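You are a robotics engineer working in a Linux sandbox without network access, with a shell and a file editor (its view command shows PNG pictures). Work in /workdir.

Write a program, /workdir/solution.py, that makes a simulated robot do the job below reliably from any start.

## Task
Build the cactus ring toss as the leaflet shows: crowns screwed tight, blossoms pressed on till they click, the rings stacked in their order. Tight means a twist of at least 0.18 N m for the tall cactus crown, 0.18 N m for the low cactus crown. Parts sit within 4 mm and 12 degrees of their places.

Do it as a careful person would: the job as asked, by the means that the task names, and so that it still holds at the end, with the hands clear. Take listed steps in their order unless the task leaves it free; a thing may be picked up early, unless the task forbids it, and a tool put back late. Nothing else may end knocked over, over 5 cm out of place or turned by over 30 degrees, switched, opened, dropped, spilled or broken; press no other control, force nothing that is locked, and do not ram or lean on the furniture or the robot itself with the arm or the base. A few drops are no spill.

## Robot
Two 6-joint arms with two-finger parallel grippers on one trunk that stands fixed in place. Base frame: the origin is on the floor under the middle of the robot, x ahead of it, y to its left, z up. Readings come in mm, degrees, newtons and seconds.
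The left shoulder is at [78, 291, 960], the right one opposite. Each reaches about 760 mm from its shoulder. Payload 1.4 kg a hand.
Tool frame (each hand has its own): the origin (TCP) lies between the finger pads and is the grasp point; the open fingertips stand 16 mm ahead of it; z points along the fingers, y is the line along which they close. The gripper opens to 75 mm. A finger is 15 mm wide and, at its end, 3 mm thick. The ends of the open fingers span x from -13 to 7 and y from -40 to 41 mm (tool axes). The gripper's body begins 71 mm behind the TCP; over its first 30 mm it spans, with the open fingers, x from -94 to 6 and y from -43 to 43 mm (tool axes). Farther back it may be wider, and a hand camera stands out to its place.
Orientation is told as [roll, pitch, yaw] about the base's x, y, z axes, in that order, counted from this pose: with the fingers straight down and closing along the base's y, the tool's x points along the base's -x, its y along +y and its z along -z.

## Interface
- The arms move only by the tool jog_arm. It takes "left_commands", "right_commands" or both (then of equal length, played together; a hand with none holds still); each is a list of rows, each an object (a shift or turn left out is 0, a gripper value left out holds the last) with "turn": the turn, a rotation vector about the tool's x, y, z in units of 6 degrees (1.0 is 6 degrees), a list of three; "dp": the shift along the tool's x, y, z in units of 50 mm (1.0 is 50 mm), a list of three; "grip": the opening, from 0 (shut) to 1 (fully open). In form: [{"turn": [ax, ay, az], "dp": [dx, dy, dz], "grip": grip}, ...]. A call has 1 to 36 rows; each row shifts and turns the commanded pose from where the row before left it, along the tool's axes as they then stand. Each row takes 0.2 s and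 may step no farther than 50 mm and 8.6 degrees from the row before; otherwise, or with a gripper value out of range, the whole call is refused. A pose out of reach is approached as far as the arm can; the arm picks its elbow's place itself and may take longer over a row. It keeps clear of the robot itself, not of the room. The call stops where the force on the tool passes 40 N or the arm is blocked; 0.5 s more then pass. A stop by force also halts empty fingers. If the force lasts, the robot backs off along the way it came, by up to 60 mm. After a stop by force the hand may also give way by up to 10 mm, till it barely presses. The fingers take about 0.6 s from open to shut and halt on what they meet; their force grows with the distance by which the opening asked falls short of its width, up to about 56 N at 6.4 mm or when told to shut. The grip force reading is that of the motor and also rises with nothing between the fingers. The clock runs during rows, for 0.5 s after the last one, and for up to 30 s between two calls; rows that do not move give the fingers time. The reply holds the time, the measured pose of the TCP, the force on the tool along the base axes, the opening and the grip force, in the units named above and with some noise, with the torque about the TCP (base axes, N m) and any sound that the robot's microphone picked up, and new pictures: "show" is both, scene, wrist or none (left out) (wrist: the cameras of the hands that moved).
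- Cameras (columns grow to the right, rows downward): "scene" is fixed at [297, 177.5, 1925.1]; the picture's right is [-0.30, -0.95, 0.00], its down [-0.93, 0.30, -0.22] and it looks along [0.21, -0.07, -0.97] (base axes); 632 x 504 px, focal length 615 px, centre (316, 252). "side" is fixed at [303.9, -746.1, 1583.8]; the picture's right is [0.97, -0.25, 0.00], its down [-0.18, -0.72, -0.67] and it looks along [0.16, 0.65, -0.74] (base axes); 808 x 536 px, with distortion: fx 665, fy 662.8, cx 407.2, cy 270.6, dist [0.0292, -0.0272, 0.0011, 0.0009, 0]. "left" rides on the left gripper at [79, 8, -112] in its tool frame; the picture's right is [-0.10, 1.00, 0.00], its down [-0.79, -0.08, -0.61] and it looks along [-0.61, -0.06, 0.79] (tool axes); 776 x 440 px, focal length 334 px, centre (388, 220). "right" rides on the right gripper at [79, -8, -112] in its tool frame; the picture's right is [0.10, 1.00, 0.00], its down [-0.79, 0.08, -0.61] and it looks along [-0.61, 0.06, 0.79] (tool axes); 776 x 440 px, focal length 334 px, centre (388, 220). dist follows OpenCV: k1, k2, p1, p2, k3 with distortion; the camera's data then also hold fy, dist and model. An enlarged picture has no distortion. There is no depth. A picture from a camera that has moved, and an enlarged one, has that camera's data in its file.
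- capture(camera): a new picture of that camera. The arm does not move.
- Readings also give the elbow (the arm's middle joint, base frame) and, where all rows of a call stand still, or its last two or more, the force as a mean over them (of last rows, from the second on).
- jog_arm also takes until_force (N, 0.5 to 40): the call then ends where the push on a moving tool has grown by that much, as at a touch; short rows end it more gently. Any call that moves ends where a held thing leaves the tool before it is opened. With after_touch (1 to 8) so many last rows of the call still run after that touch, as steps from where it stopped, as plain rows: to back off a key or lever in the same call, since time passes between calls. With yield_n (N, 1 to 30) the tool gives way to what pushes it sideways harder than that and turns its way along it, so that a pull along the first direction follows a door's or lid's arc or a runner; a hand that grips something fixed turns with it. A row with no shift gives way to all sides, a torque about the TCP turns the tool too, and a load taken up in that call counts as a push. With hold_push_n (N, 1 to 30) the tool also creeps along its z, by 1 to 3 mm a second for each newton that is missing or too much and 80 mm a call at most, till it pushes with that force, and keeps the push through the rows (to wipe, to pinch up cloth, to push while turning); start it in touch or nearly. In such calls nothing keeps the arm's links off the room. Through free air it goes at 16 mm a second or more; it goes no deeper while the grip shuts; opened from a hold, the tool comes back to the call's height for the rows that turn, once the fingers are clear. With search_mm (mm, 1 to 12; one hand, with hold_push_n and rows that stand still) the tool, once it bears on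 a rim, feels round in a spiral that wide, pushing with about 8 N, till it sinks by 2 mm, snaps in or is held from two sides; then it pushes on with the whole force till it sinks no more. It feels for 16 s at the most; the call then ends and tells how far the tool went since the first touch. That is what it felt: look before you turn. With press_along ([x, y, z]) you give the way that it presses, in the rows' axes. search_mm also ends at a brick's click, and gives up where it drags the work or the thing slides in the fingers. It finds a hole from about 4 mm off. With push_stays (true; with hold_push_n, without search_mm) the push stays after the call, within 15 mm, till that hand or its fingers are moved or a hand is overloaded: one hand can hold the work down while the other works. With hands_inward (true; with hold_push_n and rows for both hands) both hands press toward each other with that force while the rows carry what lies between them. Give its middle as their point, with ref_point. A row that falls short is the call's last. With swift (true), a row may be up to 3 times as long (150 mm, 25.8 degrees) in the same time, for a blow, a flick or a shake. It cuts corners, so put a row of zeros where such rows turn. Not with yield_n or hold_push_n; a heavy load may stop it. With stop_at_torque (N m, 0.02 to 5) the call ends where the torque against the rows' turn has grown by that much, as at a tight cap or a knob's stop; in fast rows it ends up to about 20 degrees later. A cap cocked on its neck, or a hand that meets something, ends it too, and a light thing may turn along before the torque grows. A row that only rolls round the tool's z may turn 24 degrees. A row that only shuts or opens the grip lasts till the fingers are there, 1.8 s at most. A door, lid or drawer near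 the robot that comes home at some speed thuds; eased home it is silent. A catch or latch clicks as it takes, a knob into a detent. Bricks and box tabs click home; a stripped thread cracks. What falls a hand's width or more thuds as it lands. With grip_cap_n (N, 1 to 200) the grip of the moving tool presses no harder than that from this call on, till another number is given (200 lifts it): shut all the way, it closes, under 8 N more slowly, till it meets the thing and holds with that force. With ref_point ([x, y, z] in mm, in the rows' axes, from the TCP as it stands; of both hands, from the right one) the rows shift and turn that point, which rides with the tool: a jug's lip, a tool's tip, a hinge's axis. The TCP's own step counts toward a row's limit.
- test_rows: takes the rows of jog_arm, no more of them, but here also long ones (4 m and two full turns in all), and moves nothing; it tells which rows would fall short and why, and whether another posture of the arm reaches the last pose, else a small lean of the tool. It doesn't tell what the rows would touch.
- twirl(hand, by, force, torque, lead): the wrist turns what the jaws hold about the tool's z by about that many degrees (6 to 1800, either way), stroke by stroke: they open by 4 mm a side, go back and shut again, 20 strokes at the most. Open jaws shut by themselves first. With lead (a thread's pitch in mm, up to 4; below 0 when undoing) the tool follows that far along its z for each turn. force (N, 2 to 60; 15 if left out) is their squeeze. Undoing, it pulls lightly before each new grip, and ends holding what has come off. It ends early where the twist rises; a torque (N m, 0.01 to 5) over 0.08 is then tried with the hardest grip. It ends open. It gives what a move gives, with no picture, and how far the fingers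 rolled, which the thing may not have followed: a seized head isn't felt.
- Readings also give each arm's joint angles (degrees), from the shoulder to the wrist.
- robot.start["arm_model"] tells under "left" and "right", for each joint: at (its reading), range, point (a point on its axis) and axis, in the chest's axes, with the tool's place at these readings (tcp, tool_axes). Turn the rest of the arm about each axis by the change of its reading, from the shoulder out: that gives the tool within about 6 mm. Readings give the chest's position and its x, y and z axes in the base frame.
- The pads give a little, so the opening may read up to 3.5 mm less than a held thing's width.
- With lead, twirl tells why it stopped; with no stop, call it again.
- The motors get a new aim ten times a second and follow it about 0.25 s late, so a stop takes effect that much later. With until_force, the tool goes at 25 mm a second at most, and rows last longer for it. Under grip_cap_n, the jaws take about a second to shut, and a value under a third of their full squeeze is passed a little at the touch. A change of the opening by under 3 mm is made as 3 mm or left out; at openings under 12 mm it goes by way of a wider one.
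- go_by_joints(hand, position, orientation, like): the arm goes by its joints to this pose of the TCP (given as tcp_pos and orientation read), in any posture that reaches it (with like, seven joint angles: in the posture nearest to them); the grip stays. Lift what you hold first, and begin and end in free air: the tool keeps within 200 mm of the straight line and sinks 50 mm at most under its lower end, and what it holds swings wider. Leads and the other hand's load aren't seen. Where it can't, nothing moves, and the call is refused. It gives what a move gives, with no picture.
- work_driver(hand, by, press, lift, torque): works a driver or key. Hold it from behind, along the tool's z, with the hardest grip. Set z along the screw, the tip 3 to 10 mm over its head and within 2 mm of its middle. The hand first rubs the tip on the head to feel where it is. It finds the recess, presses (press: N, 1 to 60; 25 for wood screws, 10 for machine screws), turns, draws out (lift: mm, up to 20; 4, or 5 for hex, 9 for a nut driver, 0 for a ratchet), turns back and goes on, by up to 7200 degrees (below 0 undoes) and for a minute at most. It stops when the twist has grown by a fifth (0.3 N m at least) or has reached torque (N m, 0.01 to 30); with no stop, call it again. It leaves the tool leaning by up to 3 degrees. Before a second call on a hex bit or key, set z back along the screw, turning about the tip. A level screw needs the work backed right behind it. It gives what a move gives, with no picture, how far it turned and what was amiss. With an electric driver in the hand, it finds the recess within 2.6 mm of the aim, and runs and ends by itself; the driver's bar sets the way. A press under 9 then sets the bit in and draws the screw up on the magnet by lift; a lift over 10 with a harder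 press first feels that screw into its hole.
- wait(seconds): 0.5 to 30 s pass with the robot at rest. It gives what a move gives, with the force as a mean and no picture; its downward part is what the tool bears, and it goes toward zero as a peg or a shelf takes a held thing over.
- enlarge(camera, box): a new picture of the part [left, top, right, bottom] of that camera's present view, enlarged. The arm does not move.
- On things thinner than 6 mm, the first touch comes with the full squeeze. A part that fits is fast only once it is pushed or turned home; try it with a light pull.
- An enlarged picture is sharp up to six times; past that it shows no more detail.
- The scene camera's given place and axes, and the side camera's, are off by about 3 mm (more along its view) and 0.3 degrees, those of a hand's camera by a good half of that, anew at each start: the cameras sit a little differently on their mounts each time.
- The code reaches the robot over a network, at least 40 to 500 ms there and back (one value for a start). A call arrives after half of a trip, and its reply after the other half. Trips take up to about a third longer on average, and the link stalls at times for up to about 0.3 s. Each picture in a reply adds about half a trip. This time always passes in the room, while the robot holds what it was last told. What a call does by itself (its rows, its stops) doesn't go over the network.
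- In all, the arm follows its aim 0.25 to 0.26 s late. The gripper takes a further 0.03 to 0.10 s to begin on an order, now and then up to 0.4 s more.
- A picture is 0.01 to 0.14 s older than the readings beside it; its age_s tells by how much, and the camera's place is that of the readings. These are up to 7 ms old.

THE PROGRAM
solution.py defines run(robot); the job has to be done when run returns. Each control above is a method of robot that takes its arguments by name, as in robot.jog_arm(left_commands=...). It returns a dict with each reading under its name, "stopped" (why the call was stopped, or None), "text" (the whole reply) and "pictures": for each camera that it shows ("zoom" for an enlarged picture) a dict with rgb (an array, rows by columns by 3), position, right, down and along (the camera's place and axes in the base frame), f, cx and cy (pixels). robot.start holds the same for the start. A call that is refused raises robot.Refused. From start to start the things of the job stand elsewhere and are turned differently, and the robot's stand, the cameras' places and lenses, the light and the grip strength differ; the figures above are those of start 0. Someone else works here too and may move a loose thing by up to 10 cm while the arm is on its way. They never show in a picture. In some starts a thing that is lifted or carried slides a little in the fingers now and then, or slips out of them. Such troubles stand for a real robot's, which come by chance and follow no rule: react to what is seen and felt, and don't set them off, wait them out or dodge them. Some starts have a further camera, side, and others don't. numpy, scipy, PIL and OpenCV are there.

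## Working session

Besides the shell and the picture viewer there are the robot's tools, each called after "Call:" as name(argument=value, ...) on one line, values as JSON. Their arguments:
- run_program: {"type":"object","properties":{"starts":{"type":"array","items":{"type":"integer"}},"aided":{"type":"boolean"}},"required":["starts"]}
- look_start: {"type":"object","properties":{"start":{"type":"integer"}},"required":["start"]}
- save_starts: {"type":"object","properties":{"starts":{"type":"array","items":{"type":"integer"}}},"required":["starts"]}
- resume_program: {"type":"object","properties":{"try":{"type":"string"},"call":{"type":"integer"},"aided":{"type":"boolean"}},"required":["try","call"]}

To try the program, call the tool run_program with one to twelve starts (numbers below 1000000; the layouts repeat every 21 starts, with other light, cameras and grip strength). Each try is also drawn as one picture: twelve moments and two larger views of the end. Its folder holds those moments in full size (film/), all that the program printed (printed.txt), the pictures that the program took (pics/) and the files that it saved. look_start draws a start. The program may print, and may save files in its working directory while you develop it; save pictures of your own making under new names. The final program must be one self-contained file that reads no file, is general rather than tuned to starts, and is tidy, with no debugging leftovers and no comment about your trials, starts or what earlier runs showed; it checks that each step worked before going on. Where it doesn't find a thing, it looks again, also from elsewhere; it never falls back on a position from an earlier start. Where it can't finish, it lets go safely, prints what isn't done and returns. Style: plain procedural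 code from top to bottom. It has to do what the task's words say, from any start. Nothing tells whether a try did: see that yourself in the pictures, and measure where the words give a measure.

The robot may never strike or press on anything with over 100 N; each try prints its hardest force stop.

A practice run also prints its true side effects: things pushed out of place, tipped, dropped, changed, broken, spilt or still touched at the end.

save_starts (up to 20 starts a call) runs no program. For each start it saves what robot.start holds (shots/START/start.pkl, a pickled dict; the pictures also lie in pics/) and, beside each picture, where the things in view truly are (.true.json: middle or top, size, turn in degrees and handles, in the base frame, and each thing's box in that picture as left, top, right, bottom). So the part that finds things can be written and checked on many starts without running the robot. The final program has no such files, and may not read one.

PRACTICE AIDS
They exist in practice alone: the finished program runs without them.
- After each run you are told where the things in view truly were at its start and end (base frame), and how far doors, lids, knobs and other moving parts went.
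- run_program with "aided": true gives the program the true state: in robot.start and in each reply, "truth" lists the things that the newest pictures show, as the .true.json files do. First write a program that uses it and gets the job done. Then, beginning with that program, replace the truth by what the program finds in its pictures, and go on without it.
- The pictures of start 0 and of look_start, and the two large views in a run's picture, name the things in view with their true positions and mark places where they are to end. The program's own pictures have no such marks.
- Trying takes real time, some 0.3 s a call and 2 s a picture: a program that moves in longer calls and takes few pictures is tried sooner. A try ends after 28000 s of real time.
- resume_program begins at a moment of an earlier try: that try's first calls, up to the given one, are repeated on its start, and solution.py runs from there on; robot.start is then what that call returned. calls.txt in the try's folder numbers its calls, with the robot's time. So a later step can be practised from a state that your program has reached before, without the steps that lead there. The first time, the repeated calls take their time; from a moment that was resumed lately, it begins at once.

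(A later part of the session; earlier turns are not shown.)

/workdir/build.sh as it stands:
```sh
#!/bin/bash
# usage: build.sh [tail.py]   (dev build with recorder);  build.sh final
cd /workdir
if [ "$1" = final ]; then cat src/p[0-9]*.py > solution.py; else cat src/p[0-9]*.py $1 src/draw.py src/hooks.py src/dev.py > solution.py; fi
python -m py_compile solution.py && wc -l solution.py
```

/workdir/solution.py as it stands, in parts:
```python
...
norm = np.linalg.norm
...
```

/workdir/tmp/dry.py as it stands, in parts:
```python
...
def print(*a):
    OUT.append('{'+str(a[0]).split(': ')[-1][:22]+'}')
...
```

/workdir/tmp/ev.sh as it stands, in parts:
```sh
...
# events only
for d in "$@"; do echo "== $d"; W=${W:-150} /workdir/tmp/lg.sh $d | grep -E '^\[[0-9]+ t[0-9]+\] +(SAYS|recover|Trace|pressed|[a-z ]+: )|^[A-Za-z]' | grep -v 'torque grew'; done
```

Call:
run_program(starts=[161,159,164,167,249,160,240,149], aided=true)

```text
start 161: the program crashed; ended at 355 s after 177 calls; force stops 0; side effects: none; picture: runs/036_start161/film.png
truly, at the start (base frame, mm): game board middle [489.0, -130.0, 795.0], turned -87.0 degrees; long trunk piece middle [302.0, -41.0, 740.0], turned 67.0 degrees; cactus arm middle [210.0, 134.0, 734.0], turned 70.0 degrees; short trunk piece middle [271.0, -123.0, 731.0], turned 108.0 degrees; cactus arm middle [384.0, 116.0, 739.0], turned 77.0 degrees; long trunk piece middle [354.0, -144.0, 740.0], turned 10.0 degrees; cactus arm middle [286.0, 224.0, 734.0], turned -83.0 degrees; barrel cactus middle [681.0, 108.0, 752.0], turned -159.0 degrees; toss ring middle [415.0, -498.0, 725.0], turned 41.0 degrees; toss ring middle [338.0, -269.0, 725.0], turned -84.0 degrees; toss ring middle [503.0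, -397.0, 725.0], turned -14.0 degrees; toss ring middle [335.0, -401.0, 725.0], turned -142.0 degrees; tall cactus crown middle [253.0, 40.0, 737.0], turned -9.0 degrees; cactus blossom middle [579.0, -405.0, 727.0], turned 6.0 degrees; low cactus crown middle [364.0, 31.0, 737.0], turned -140.0 degrees; cactus blossom middle [413.0, -386.0, 727.0], turned -175.0 degrees
truly, at the end (base frame, mm): game board middle [489.0, -130.0, 795.0], turned -87.0 degrees; long trunk piece middle [302.0, -41.0, 740.0], turned 67.0 degrees; cactus arm middle [210.0, 134.0, 734.0], turned 70.0 degrees; short trunk piece middle [271.0, -123.0, 731.0], turned 108.0 degrees; cactus arm middle [490.0, -166.0, 815.0], turned -89.0 degrees; long trunk piece middle [490.0, -145.0, 764.0], turned 4.0 degrees; cactus arm middle [286.0, 224.0, 734.0], turned -83.0 degrees; barrel cactus middle [681.0, 108.0, 752.0], turned -159.0 degrees; toss ring middle [415.0, -498.0, 725.0], turned 41.0 degrees; toss ring middle [338.0, -269.0, 725.0], turned -84.0 degrees; toss ring middle [503.0, -397.0, 725.0], turned -14.0 degrees; toss ring middle [335.0, -401.0, 725.0], turned -142.0 degrees; tall cactus crown middle [253.0, 40.0, 737.0], turned -9.0 degrees; cactus blossom middle [579.0, -405.0, 727.0], turned 6.0 degrees; low cactus crown middle [490.0, -145.0, 834.0], turned -177.0 degrees; cactus blossom middle [413.0, -386.0, 727.0], turned -175.0 degrees
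variant 0 [(1, 'late'), (3, None), (7, 'stiff')]
long trunk: STAGED drop, opening 7
step 1 long trunk late done True t 168
step 3 cactus arm None done True t 251
  insisted True 2.0
step 7 low crown stiff done True t 355
Traceback (most recent call last):
  File "<string>", line 2339, in run
SystemError: end of staged test

start 159: the program crashed; ended at 497 s after 270 calls; force stops 0; side effects: none; picture: runs/036_start159/film.png
truly, at the start (base frame, mm): game board middle [513.0, 50.0, 795.0], turned -86.0 degrees; long trunk piece middle [264.0, 85.0, 740.0], turned 81.0 degrees; cactus arm middle [482.0, 489.0, 734.0], turned -28.0 degrees; short trunk piece middle [355.0, 251.0, 731.0], turned -35.0 degrees; cactus arm middle [566.0, 358.0, 763.0], turned -91.0 degrees; long trunk piece middle [273.0, -345.0, 740.0], turned 120.0 degrees; cactus arm middle [724.0, 362.0, 734.0], turned -130.0 degrees; barrel cactus middle [339.0, 131.0, 752.0], turned 76.0 degrees; toss ring middle [424.0, -439.0, 725.0], turned -37.0 degrees; toss ring middle [262.0, -97.0, 725.0], turned 70.0 degrees; toss ring middle [299.0, -200.0, 725.0], turned -30.0 degrees; toss ring middle [591.0, -316.0, 725.0], turned 143.0 degrees; tall cactus crown middle [279.0, 245.0, 737.0], turned 13.0 degrees; cactus blossom middle [335.0, 14.0, 727.0], turned 170.0 degrees; low cactus crown middle [332.0, -87.0, 737.0], turned 178.0 degrees; cactus blossom middle [401.0, 100.0, 727.0], turned 164.0 degrees
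truly, at the end (base frame, mm): game board middle [513.0, 50.0, 795.0], turned -86.0 degrees; long trunk piece middle [264.0, 85.0, 740.0], turned 81.0 degrees; cactus arm middle [482.0, 489.0, 734.0], turned -28.0 degrees; short trunk piece middle [355.0, 251.0, 731.0], turned -35.0 degrees; cactus arm middle [566.0, 358.0, 763.0], turned -91.0 degrees; long trunk piece middle [273.0, -345.0, 740.0], turned 120.0 degrees; cactus arm middle [724.0, 362.0, 734.0], turned -130.0 degrees; barrel cactus middle [521.0, -79.0, 776.0], turned 43.0 degrees; toss ring middle [520.0, -79.0, 749.0], turned 43.0 degrees; toss ring middle [520.0, -78.0, 760.0], turned 117.0 degrees; toss ring middle [521.0, -78.0, 771.0], turned -16.0 degrees; toss ring middle [591.0, -316.0, 725.0], turned 143.0 degrees; tall cactus crown middle [279.0, 245.0, 737.0], turned 13.0 degrees; cactus blossom middle [335.0, 14.0, 727.0], turned 170.0 degrees; low cactus crown middle [332.0, -87.0, 737.0], turned 178.0 degrees; cactus blossom middle [401.0, 100.0, 727.0], turned 164.0 degrees
variant 3 [(10, 'late'), (11, 'lift'), (12, 'stiff'), (13, 'late')]
barrel: STAGED drop, opening 37
barrel: the barrel is not where it was
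step 10 barrel late done True t 246
red ring: STAGED drop, opening 0
step 11 red ring lift done True t 338
  insisted True -9.1
step 12 orange ring stiff done True t 418
white ring: STAGED drop, opening 31
step 13 white ring late done True t 483
Traceback (most recent call last):
  File "<string>", line 2339, in run
SystemError: end of staged test

start 164: the program crashed; ended at 444 s after 211 calls; force stops 0; side effects: none; picture: runs/036_start164/film.png
truly, at the start (base frame, mm): game board middle [579.0, -85.0, 795.0], turned -91.0 degrees; long trunk piece middle [392.0, 41.0, 740.0], turned -10.0 degrees; cactus arm middle [433.0, 131.0, 734.0], turned 20.0 degrees; short trunk piece middle [433.0, -362.0, 731.0], turned -72.0 degrees; cactus arm middle [604.0, 126.0, 734.0], turned 176.0 degrees; long trunk piece middle [452.0, 82.0, 740.0], turned -120.0 degrees; cactus arm middle [729.0, 150.0, 734.0], turned -127.0 degrees; barrel cactus middle [364.0, 141.0, 752.0], turned -52.0 degrees; toss ring middle [512.0, -346.0, 725.0], turned -29.0 degrees; toss ring middle [355.0, -225.0, 725.0], turned -6.0 degrees; toss ring middle [690.0, -498.0, 725.0], turned -70.0 degrees; toss ring middle [623.0, -362.0, 725.0], turned 85.0 degrees; tall cactus crown middle [286.0, -327.0, 737.0], turned 42.0 degrees; cactus blossom middle [456.0, -87.0, 727.0], turned -87.0 degrees; low cactus crown middle [372.0, -435.0, 737.0], turned -2.0 degrees; cactus blossom middle [402.0, -27.0, 727.0], turned -88.0 degrees
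truly, at the end (base frame, mm): game board middle [579.0, -85.0, 795.0], turned -92.0 degrees; long trunk piece middle [392.0, 41.0, 740.0], turned -10.0 degrees; cactus arm middle [433.0, 131.0, 734.0], turned 20.0 degrees; short trunk piece middle [433.0, -362.0, 731.0], turned -72.0 degrees; cactus arm middle [604.0, 126.0, 734.0], turned 176.0 degrees; long trunk piece middle [452.0, 82.0, 740.0], turned -120.0 degrees; cactus arm middle [729.0, 150.0, 734.0], turned -127.0 degrees; barrel cactus middle [574.0, -215.0, 776.0], turned -59.0 degrees; toss ring middle [575.0, -213.0, 749.0], turned 15.0 degrees; toss ring middle [574.0, -216.0, 760.0], turned 22.0 degrees; toss ring middle [573.0, -216.0, 771.0], turned -43.0 degrees; toss ring middle [623.0, -362.0, 725.0], turned 85.0 degrees; tall cactus crown middle [286.0, -327.0, 737.0], turned 42.0 degrees; cactus blossom middle [456.0, -87.0, 727.0], turned -87.0 degrees; low cactus crown middle [372.0, -435.0, 737.0], turned -2.0 degrees; cactus blossom middle [402.0, -27.0, 727.0], turned -88.0 degrees
variant 1 [(10, 'stiff'), (11, 'early'), (12, None), (13, 'early')]
barrel: the barrel is not where it was
  insisted True 0.9
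step 10 barrel stiff done True t 242
red ring: STAGED drop, opening 0
step 11 red ring early done True t 302
step 12 orange ring None done True t 366
white ring: STAGED drop, opening 0
step 13 white ring early done True t 429
Traceback (most recent call last):
  File "<string>", line 2339, in run
SystemError: end of staged test

start 167: the program crashed; ended at 540 s after 284 calls; force stops 0; side effects: none; picture: runs/036_start167/film.png
truly, at the start (base frame, mm): game board middle [564.0, 28.0, 795.0], turned -85.0 degrees; long trunk piece middle [325.0, 217.0, 740.0], turned -93.0 degrees; cactus arm middle [429.0, 154.0, 734.0], turned 16.0 degrees; short trunk piece middle [394.0, 2.0, 731.0], turned 159.0 degrees; cactus arm middle [317.0, 299.0, 734.0], turned -40.0 degrees; long trunk piece middle [441.0, 66.0, 740.0], turned -89.0 degrees; cactus arm middle [641.0, 314.0, 747.0], turned -108.0 degrees; barrel cactus middle [534.0, 424.0, 752.0], turned 96.0 degrees; toss ring middle [349.0, -180.0, 725.0], turned -39.0 degrees; toss ring middle [627.0, -210.0, 725.0], turned -167.0 degrees; toss ring middle [461.0, -405.0, 725.0], turned 19.0 degrees; toss ring middle [604.0, -425.0, 725.0], turned 144.0 degrees; tall cactus crown middle [338.0, 131.0, 737.0], turned -172.0 degrees; cactus blossom middle [533.0, -305.0, 727.0], turned -164.0 degrees; low cactus crown middle [440.0, -139.0, 737.0], turned 149.0 degrees; cactus blossom middle [332.0, -24.0, 727.0], turned 157.0 degrees
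truly, at the end (base frame, mm): game board middle [564.0, 28.0, 795.0], turned -85.0 degrees; long trunk piece middle [325.0, 217.0, 740.0], turned -93.0 degrees; cactus arm middle [429.0, 154.0, 734.0], turned 16.0 degrees; short trunk piece middle [390.0, -2.0, 731.0], turned 159.0 degrees; cactus arm middle [317.0, 299.0, 734.0], turned -40.0 degrees; long trunk piece middle [565.0, 13.0, 764.0], turned -84.0 degrees; cactus arm middle [567.0, -9.0, 815.0], turned -85.0 degrees; barrel cactus middle [534.0, 424.0, 752.0], turned 96.0 degrees; toss ring middle [349.0, -180.0, 725.0], turned -39.0 degrees; toss ring middle [627.0, -210.0, 725.0], turned -167.0 degrees; toss ring middle [461.0, -405.0, 725.0], turned 19.0 degrees; toss ring middle [604.0, -425.0, 725.0], turned 144.0 degrees; tall cactus crown middle [338.0, 131.0, 737.0], turned -172.0 degrees; cactus blossom middle [533.0, -305.0, 727.0], turned -164.0 degrees; low cactus crown middle [565.0, 13.0, 834.0], turned -179.0 degrees; cactus blossom middle [332.0, -24.0, 727.0], turned 157.0 degrees
variant 2 [(1, 'stiff'), (3, 'late'), (7, 'stiff')]
  insisted True 1.0
step 1 long trunk stiff done True t 217
cactus arm: STAGED drop, opening 18
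step 3 cactus arm late done True t 433
  insisted True -0.1
step 7 low crown stiff done True t 539
Traceback (most recent call last):
  File "<string>", line 2339, in run
SystemError: end of staged test

start 249: the program crashed; ended at 515 s after 274 calls; force stops 0; side effects: none; picture: runs/036_start249/film.png
truly, at the start (base frame, mm): game board middle [564.0, 32.0, 795.0], turned -90.0 degrees; long trunk piece middle [449.0, 19.0, 740.0], turned 5.0 degrees; cactus arm middle [683.0, 310.0, 734.0], turned -165.0 degrees; short trunk piece middle [381.0, 321.0, 731.0], turned 139.0 degrees; cactus arm middle [509.0, 408.0, 750.0], turned -159.0 degrees; long trunk piece middle [487.0, -227.0, 740.0], turned 59.0 degrees; cactus arm middle [533.0, 218.0, 734.0], turned 167.0 degrees; barrel cactus middle [336.0, 150.0, 752.0], turned -119.0 degrees; toss ring middle [576.0, -268.0, 725.0], turned -68.0 degrees; toss ring middle [337.0, -333.0, 725.0], turned 51.0 degrees; toss ring middle [519.0, -392.0, 725.0], turned 117.0 degrees; toss ring middle [684.0, -338.0, 725.0], turned -30.0 degrees; tall cactus crown middle [391.0, -193.0, 737.0], turned -98.0 degrees; cactus blossom middle [434.0, 188.0, 727.0], turned 102.0 degrees; low cactus crown middle [348.0, -52.0, 737.0], turned -61.0 degrees; cactus blossom middle [298.0, -201.0, 727.0], turned 61.0 degrees
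truly, at the end (base frame, mm): game board middle [564.0, 32.0, 795.0], turned -90.0 degrees; long trunk piece middle [449.0, 19.0, 740.0], turned 5.0 degrees; cactus arm middle [683.0, 310.0, 734.0], turned -165.0 degrees; short trunk piece middle [381.0, 321.0, 731.0], turned 139.0 degrees; cactus arm middle [509.0, 408.0, 750.0], turned -159.0 degrees; long trunk piece middle [487.0, -227.0, 740.0], turned 59.0 degrees; cactus arm middle [533.0, 218.0, 734.0], turned 167.0 degrees; barrel cactus middle [565.0, -98.0, 776.0], turned 176.0 degrees; toss ring middle [563.0, -99.0, 749.0], turned -67.0 degrees; toss ring middle [563.0, -98.0, 760.0], turned 129.0 degrees; toss ring middle [566.0, -99.0, 771.0], turned 156.0 degrees; toss ring middle [684.0, -338.0, 725.0], turned -30.0 degrees; tall cactus crown middle [391.0, -193.0, 737.0], turned -98.0 degrees; cactus blossom middle [434.0, 188.0, 727.0], turned 102.0 degrees; low cactus crown middle [348.0, -52.0, 737.0], turned -61.0 degrees; cactus blossom middle [298.0, -201.0, 727.0], turned 61.0 degrees
variant 3 [(10, 'late'), (11, 'lift'), (12, 'stiff'), (13, 'late')]
barrel: the barrel is not where it was
barrel: STAGED drop, opening 37
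step 10 barrel late done True t 276
red ring: STAGED drop, opening 0
step 11 red ring lift done True t 365
  insisted True -7.7
step 12 orange ring stiff done True t 440
white ring: STAGED drop, opening 32
step 13 white ring late done True t 500
Traceback (most recent call last):
  File "<string>", line 2339, in run
SystemError: end of staged test

start 160: the program crashed; ended at 398 s after 192 calls; force stops 0; side effects: none; picture: runs/036_start160/film.png
truly, at the start (base frame, mm): game board middle [566.0, 11.0, 795.0], turned -86.0 degrees; long trunk piece middle [348.0, 288.0, 740.0], turned 175.0 degrees; cactus arm middle [303.0, 391.0, 734.0], turned -130.0 degrees; short trunk piece middle [353.0, 202.0, 731.0], turned 128.0 degrees; cactus arm middle [567.0, 303.0, 746.0], turned -60.0 degrees; long trunk piece middle [498.0, -244.0, 740.0], turned -125.0 degrees; cactus arm middle [722.0, 369.0, 734.0], turned -105.0 degrees; barrel cactus middle [425.0, 200.0, 752.0], turned -2.0 degrees; toss ring middle [456.0, -448.0, 725.0], turned -7.0 degrees; toss ring middle [408.0, -229.0, 725.0], turned -88.0 degrees; toss ring middle [597.0, -236.0, 725.0], turned -58.0 degrees; toss ring middle [542.0, -412.0, 725.0], turned 98.0 degrees; tall cactus crown middle [375.0, 24.0, 737.0], turned -142.0 degrees; cactus blossom middle [314.0, -265.0, 727.0], turned 170.0 degrees; low cactus crown middle [429.0, 130.0, 737.0], turned -156.0 degrees; cactus blossom middle [375.0, -68.0, 727.0], turned -84.0 degrees
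truly, at the end (base frame, mm): game board middle [566.0, 11.0, 795.0], turned -86.0 degrees; long trunk piece middle [348.0, 288.0, 740.0], turned 175.0 degrees; cactus arm middle [303.0, 391.0, 734.0], turned -130.0 degrees; short trunk piece middle [353.0, 202.0, 731.0], turned 128.0 degrees; cactus arm middle [569.0, -26.0, 815.0], turned -86.0 degrees; long trunk piece middle [567.0, -4.0, 764.0], turned -85.0 degrees; cactus arm middle [722.0, 369.0, 734.0], turned -105.0 degrees; barrel cactus middle [425.0, 200.0, 752.0], turned -2.0 degrees; toss ring middle [456.0, -448.0, 725.0], turned -7.0 degrees; toss ring middle [408.0, -229.0, 725.0], turned -88.0 degrees; toss ring middle [597.0, -236.0, 725.0], turned -58.0 degrees; toss ring middle [542.0, -412.0, 725.0], turned 98.0 degrees; tall cactus crown middle [375.0, 24.0, 737.0], turned -142.0 degrees; cactus blossom middle [314.0, -265.0, 727.0], turned 170.0 degrees; low cactus crown middle [568.0, -4.0, 834.0], turned -172.0 degrees; cactus blossom middle [375.0, -68.0, 727.0], turned -84.0 degrees
variant 0 [(1, 'late'), (3, None), (7, 'stiff')]
long trunk: STAGED drop, opening 7
step 1 long trunk late done True t 174
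step 3 cactus arm None done True t 292
  insisted True 0.9
step 7 low crown stiff done True t 398
Traceback (most recent call last):
  File "<string>", line 2339, in run
SystemError: end of staged test

start 240: the program crashed; ended at 688 s after 346 calls; force stops 0; side effects: none; picture: runs/036_start240/film.png
truly, at the start (base frame, mm): game board middle [607.0, 31.0, 795.0], turned -97.0 degrees; long trunk piece middle [339.0, -68.0, 740.0], turned 24.0 degrees; cactus arm middle [743.0, 375.0, 734.0], turned -4.0 degrees; short trunk piece middle [332.0, 272.0, 731.0], turned -167.0 degrees; cactus arm middle [392.0, 299.0, 734.0], turned -15.0 degrees; long trunk piece middle [464.0, -28.0, 740.0], turned -55.0 degrees; cactus arm middle [382.0, 199.0, 734.0], turned -138.0 degrees; barrel cactus middle [487.0, 33.0, 752.0], turned 7.0 degrees; toss ring middle [477.0, -270.0, 725.0], turned -33.0 degrees; toss ring middle [377.0, -201.0, 725.0], turned 109.0 degrees; toss ring middle [646.0, -263.0, 725.0], turned -119.0 degrees; toss ring middle [524.0, -387.0, 725.0], turned 141.0 degrees; tall cactus crown middle [406.0, -74.0, 737.0], turned -177.0 degrees; cactus blossom middle [359.0, 219.0, 727.0], turned -82.0 degrees; low cactus crown middle [408.0, 240.0, 737.0], turned 169.0 degrees; cactus blossom middle [489.0, 147.0, 727.0], turned 134.0 degrees
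truly, at the end (base frame, mm): game board middle [607.0, 31.0, 795.0], turned -97.0 degrees; long trunk piece middle [605.0, 17.0, 764.0], turned 81.0 degrees; cactus arm middle [743.0, 375.0, 734.0], turned -4.0 degrees; short trunk piece middle [332.0, 272.0, 731.0], turned -167.0 degrees; cactus arm middle [550.0, 30.0, 758.0], turned -70.0 degrees; long trunk piece middle [464.0, -28.0, 740.0], turned -55.0 degrees; cactus arm middle [601.0, -4.0, 815.0], turned -99.0 degrees; barrel cactus middle [487.0, 33.0, 752.0], turned 7.0 degrees; toss ring middle [477.0, -270.0, 725.0], turned -33.0 degrees; toss ring middle [377.0, -201.0, 725.0], turned 109.0 degrees; toss ring middle [646.0, -263.0, 725.0], turned -119.0 degrees; toss ring middle [524.0, -387.0, 725.0], turned 141.0 degrees; tall cactus crown middle [406.0, -74.0, 737.0], turned -177.0 degrees; cactus blossom middle [359.0, 219.0, 727.0], turned -82.0 degrees; low cactus crown middle [605.0, 16.0, 834.0], turned 150.0 degrees; cactus blossom middle [489.0, 147.0, 727.0], turned 134.0 degrees
variant 2 [(1, 'stiff'), (3, 'late'), (7, 'stiff')]
  insisted True -8.2
step 1 long trunk stiff done True t 195
cactus arm: STAGED drop, opening 17
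cactus arm: stopped in row 6 (right hand): the held thing left the tool; the commanded pose is now the measured one
step 3 cactus arm late done True t 586
  insisted True 1.6
step 7 low crown stiff done True t 688
Traceback (most recent call last):
  File "<string>", line 2339, in run
SystemError: end of staged test

start 149: the program crashed; ended at 570 s after 279 calls; force stops 0; side effects: none; picture: runs/036_start149/film.png
truly, at the start (base frame, mm): game board middle [609.0, -27.0, 795.0], turned -89.0 degrees; long trunk piece middle [445.0, 108.0, 740.0], turned -91.0 degrees; cactus arm middle [699.0, 270.0, 734.0], turned -100.0 degrees; short trunk piece middle [458.0, -192.0, 731.0], turned -168.0 degrees; cactus arm middle [624.0, 325.0, 760.0], turned 115.0 degrees; long trunk piece middle [434.0, -449.0, 740.0], turned -33.0 degrees; cactus arm middle [448.0, -7.0, 734.0], turned -14.0 degrees; barrel cactus middle [382.0, 209.0, 752.0], turned 34.0 degrees; toss ring middle [383.0, -221.0, 725.0], turned 113.0 degrees; toss ring middle [468.0, -321.0, 725.0], turned -92.0 degrees; toss ring middle [648.0, -259.0, 725.0], turned -77.0 degrees; toss ring middle [541.0, -457.0, 725.0], turned -135.0 degrees; tall cactus crown middle [441.0, -82.0, 737.0], turned -32.0 degrees; cactus blossom middle [382.0, 74.0, 727.0], turned -44.0 degrees; low cactus crown middle [371.0, -306.0, 737.0], turned -125.0 degrees; cactus blossom middle [378.0, 277.0, 727.0], turned 107.0 degrees
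truly, at the end (base frame, mm): game board middle [608.0, -28.0, 795.0], turned -89.0 degrees; long trunk piece middle [445.0, 108.0, 740.0], turned -91.0 degrees; cactus arm middle [699.0, 270.0, 734.0], turned -100.0 degrees; short trunk piece middle [458.0, -192.0, 731.0], turned -168.0 degrees; cactus arm middle [624.0, 325.0, 760.0], turned 115.0 degrees; long trunk piece middle [434.0, -449.0, 740.0], turned -33.0 degrees; cactus arm middle [448.0, -7.0, 734.0], turned -14.0 degrees; barrel cactus middle [611.0, -157.0, 776.0], turned 6.0 degrees; toss ring middle [612.0, -158.0, 749.0], turned 68.0 degrees; toss ring middle [610.0, -158.0, 760.0], turned -93.0 degrees; toss ring middle [612.0, -158.0, 771.0], turned -78.0 degrees; toss ring middle [541.0, -457.0, 725.0], turned -135.0 degrees; tall cactus crown middle [441.0, -82.0, 737.0], turned -32.0 degrees; cactus blossom middle [382.0, 74.0, 727.0], turned -44.0 degrees; low cactus crown middle [371.0, -306.0, 737.0], turned -125.0 degrees; cactus blossom middle [378.0, 277.0, 727.0], turned 107.0 degrees
variant 3 [(10, 'late'), (11, 'lift'), (12, 'stiff'), (13, 'late')]
barrel: STAGED drop, opening 36
step 10 barrel late done True t 272
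red ring: STAGED drop, opening 0
red ring: the red ring is not where it was
step 11 red ring lift done True t 398
  insisted True -7.4
step 12 orange ring stiff done True t 487
white ring: STAGED drop, opening 31
step 13 white ring late done True t 554
Traceback (most recent call last):
  File "<string>", line 2339, in run
SystemError: end of staged test
```

```bash
cd /workdir; cat solution.py | head -3; ./build.sh final; cmp solution.py tmp/solution036final.py && echo 'same code as in the staged runs'; diff tmp/solution034final.py solution.py | grep -c '^[<>]'; grep -nE 'open\(|pickle|truth|STAGE' solution.py; ls -la --time-style=full-iso runs/036_start*/printed.txt | awk '{print $7,$9}'
```

```text
exec(open('/workdir/tmp/staged.py').read())
2280 solution.py
same code as in the staged runs
33
10:05:05.178205445 runs/036_start149/printed.txt
10:03:46.446202732 runs/036_start159/printed.txt
10:02:31.506200149 runs/036_start160/printed.txt
10:00:26.598195844 runs/036_start161/printed.txt
10:02:03.802199194 runs/036_start164/printed.txt
10:05:20.906205987 runs/036_start167/printed.txt
10:08:37.890212776 runs/036_start240/printed.txt
10:05:18.350205899 runs/036_start249/printed.txt
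```

```bash
cd /workdir; python - <<'E'
import glob,os,numpy as np
from PIL import Image,ImageDraw
S=[99,232,236,239,240,241,242,246,247,249,250]
W,H=465,264
M=Image.new('RGB',(W*4,H*3))
for i,s in enumerate(S):
    fs=sorted(glob.glob(f'runs/035_start{s}/pics/*.png'),key=lambda f:int(os.path.basename(f).split('_')[0]))
    im=Image.open(fs[-1]).convert('RGB').resize((W,H)); ImageDraw.Draw(im).text((4,4),str(s),fill='yellow'); M.paste(im,(W*(i%4),H*(i//4)))
im=Image.open(sorted(glob.glob('runs/035_start252/pics/1349_zoom.png'))[0]).convert('RGB').resize((W,H)); ImageDraw.Draw(im).text((4,4),'252',fill='yellow'); M.paste(im,(W*3,H*2))
M.save('tmp/a.png')
D={99:((554,37,-89),[(552,142),(552,141)],[(554,22)],[(556,-94),(555,-95),(554,-94)],[-92,90,-92]),
232:((551,34,-91),[(553,139),(552,139)],[(551,19)],[(549,-96),(548,-97),(547,-97),(547,-96)],[-93,88,-94]),
236:((594,-57,-92),[(598,48),(598,47),(597,48)],[(594,-72)],[(590,-187),(591,-188),(592,-187),(588,-188),(588,-187)],[-94,-96,88]),
239:((627,-96,-95),[(637,8),(637,9)],[(626,-110),(626,-111)],[(615,-225),(613,-225),(613,-224)],[-101,-97,84]),
240:((601,44,-97),[(614,148),(615,147)],[(599,29)],[(584,-85),(583,-86),(582,-86)],[-100,82,-100]),
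241:((519,32,-89),[(518,137),(518,136)],[(519,17)],[(521,-99),(520,-97),(520,-99)],[-90,89,-92]),
242:((533,67,-91),[(534,172)],[(532,52)],[(530,-63),(531,-62),(530,-64),(529,-62)],[-93,-94,88]),
246:((557,24,-90),[(557,129),(558,129)],[(557,9)],[(557,-106),(556,-107),(557,-107)],[-92,90,-94]),
247:((460,148,-89),[(459,252),(459,253)],[(460,133)],[(461,17),(460,16),(459,18),(460,17)],[-95,90,-92]),
249:((558,44,-91),[(559,149),(558,148)],[(557,29)],[(556,-87),(555,-87),(557,-86)],[-93,89,-93]),
250:((598,-71,-98),[(612,33),(611,32)],[(595,-87),(596,-86)],[(580,-201),(581,-202),(582,-201),(580,-200)],[-103,81,-101])}
for s,(b,t,m,p,a) in D.items():
    u=np.array([np.cos(np.radians(b[2])),np.sin(np.radians(b[2]))])
    e=max(np.linalg.norm(np.array(q)-b[:2]-u*d) for g,d in((t,-105),(m,15),(p,130)) for q in g)
    print(s,'%.1f mm'%e,'%d deg'%max(abs((x-b[2]+90)%180-90) for x in a),end='; ')
E
echo; cat runs/03[45]_start*/printed.txt | sed -E 's/^[a-z ]+: //; s/stopped in row [0-9]+ \([a-z ]+\): //; s/the (tall crown|low crown|pink blossom|yellow blossom|cactus arm|long trunk|short trunk)/X/' | cut -c1-48 | sort | uniq -c | sort -rn; python -c "import runpy; print(runpy.run_path('solution.py')['run'])"
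```

```text
99 2.5 mm 3 deg; 232 2.0 mm 3 deg; 236 2.5 mm 4 deg; 239 3.1 mm 6 deg; 240 3.3 mm 3 deg; 241 1.6 mm 3 deg; 242 2.0 mm 3 deg; 246 1.4 mm 4 deg; 247 3.3 mm 6 deg; 249 2.1 mm 2 deg; 250 2.5 mm 5 deg; 
     23 The ring toss is built.
     11 out of reach
     10 X does not go on
      8 the held thing left the tool; the commanded pose
      6 X is not where it was
      5 the fingers did not close on X
      2 the force on the tool passed its limit at 40 N (
      1 no place to watch from
      1 a pose is out of reach
      1 Not put on: white ring, blue ring
<function run at 0x7f712ccd5800>
```

View /workdir/tmp/a.png

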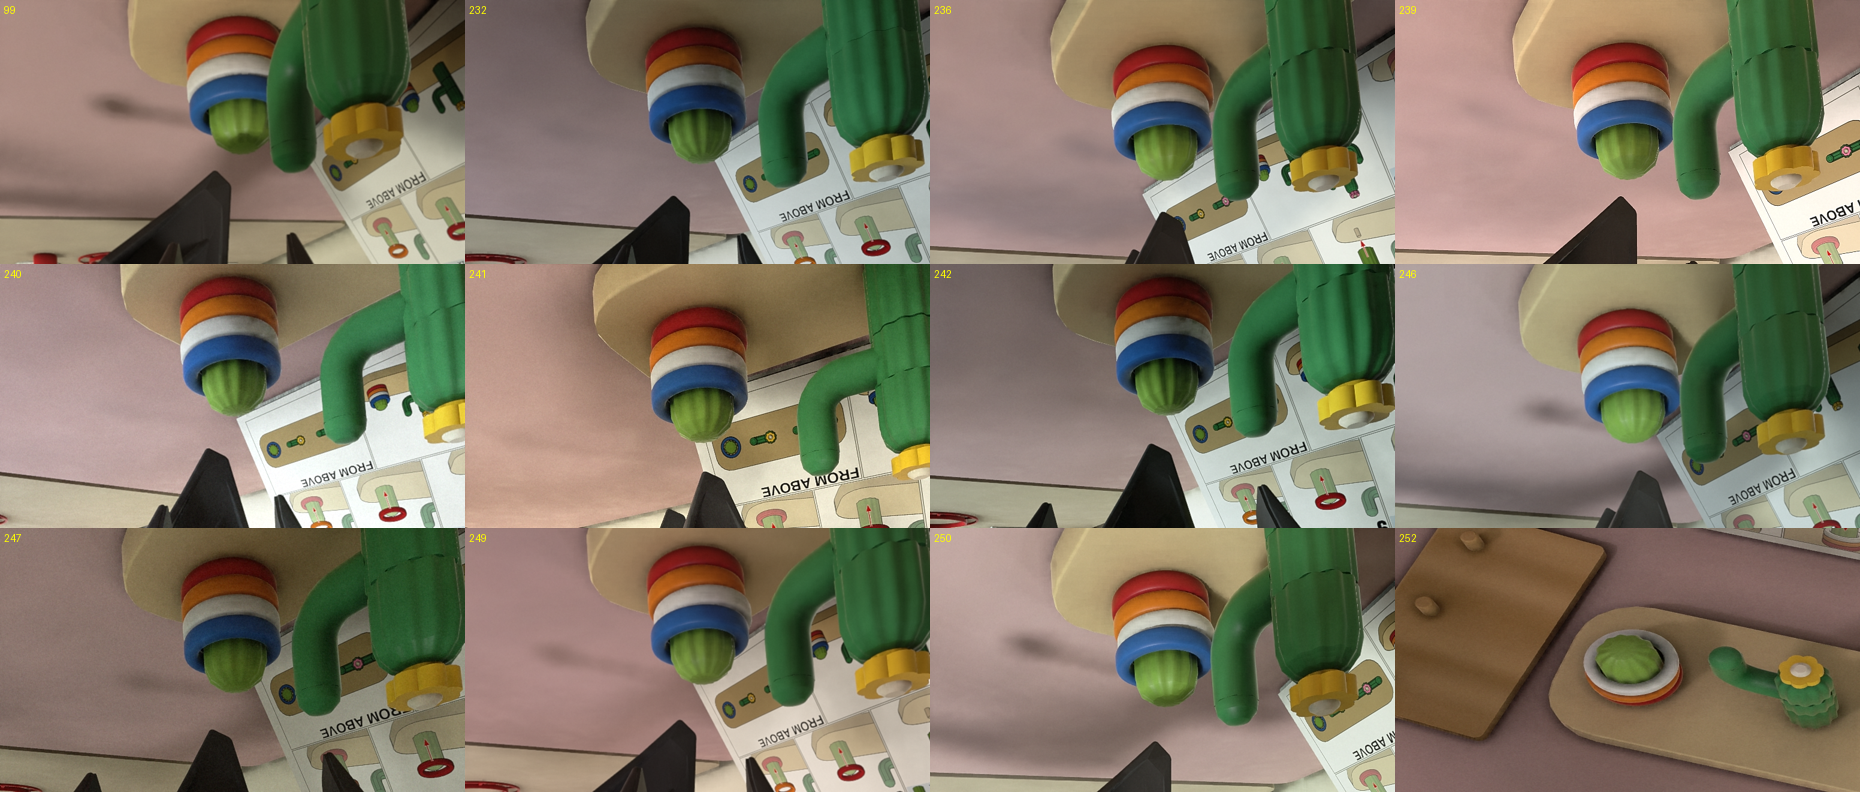

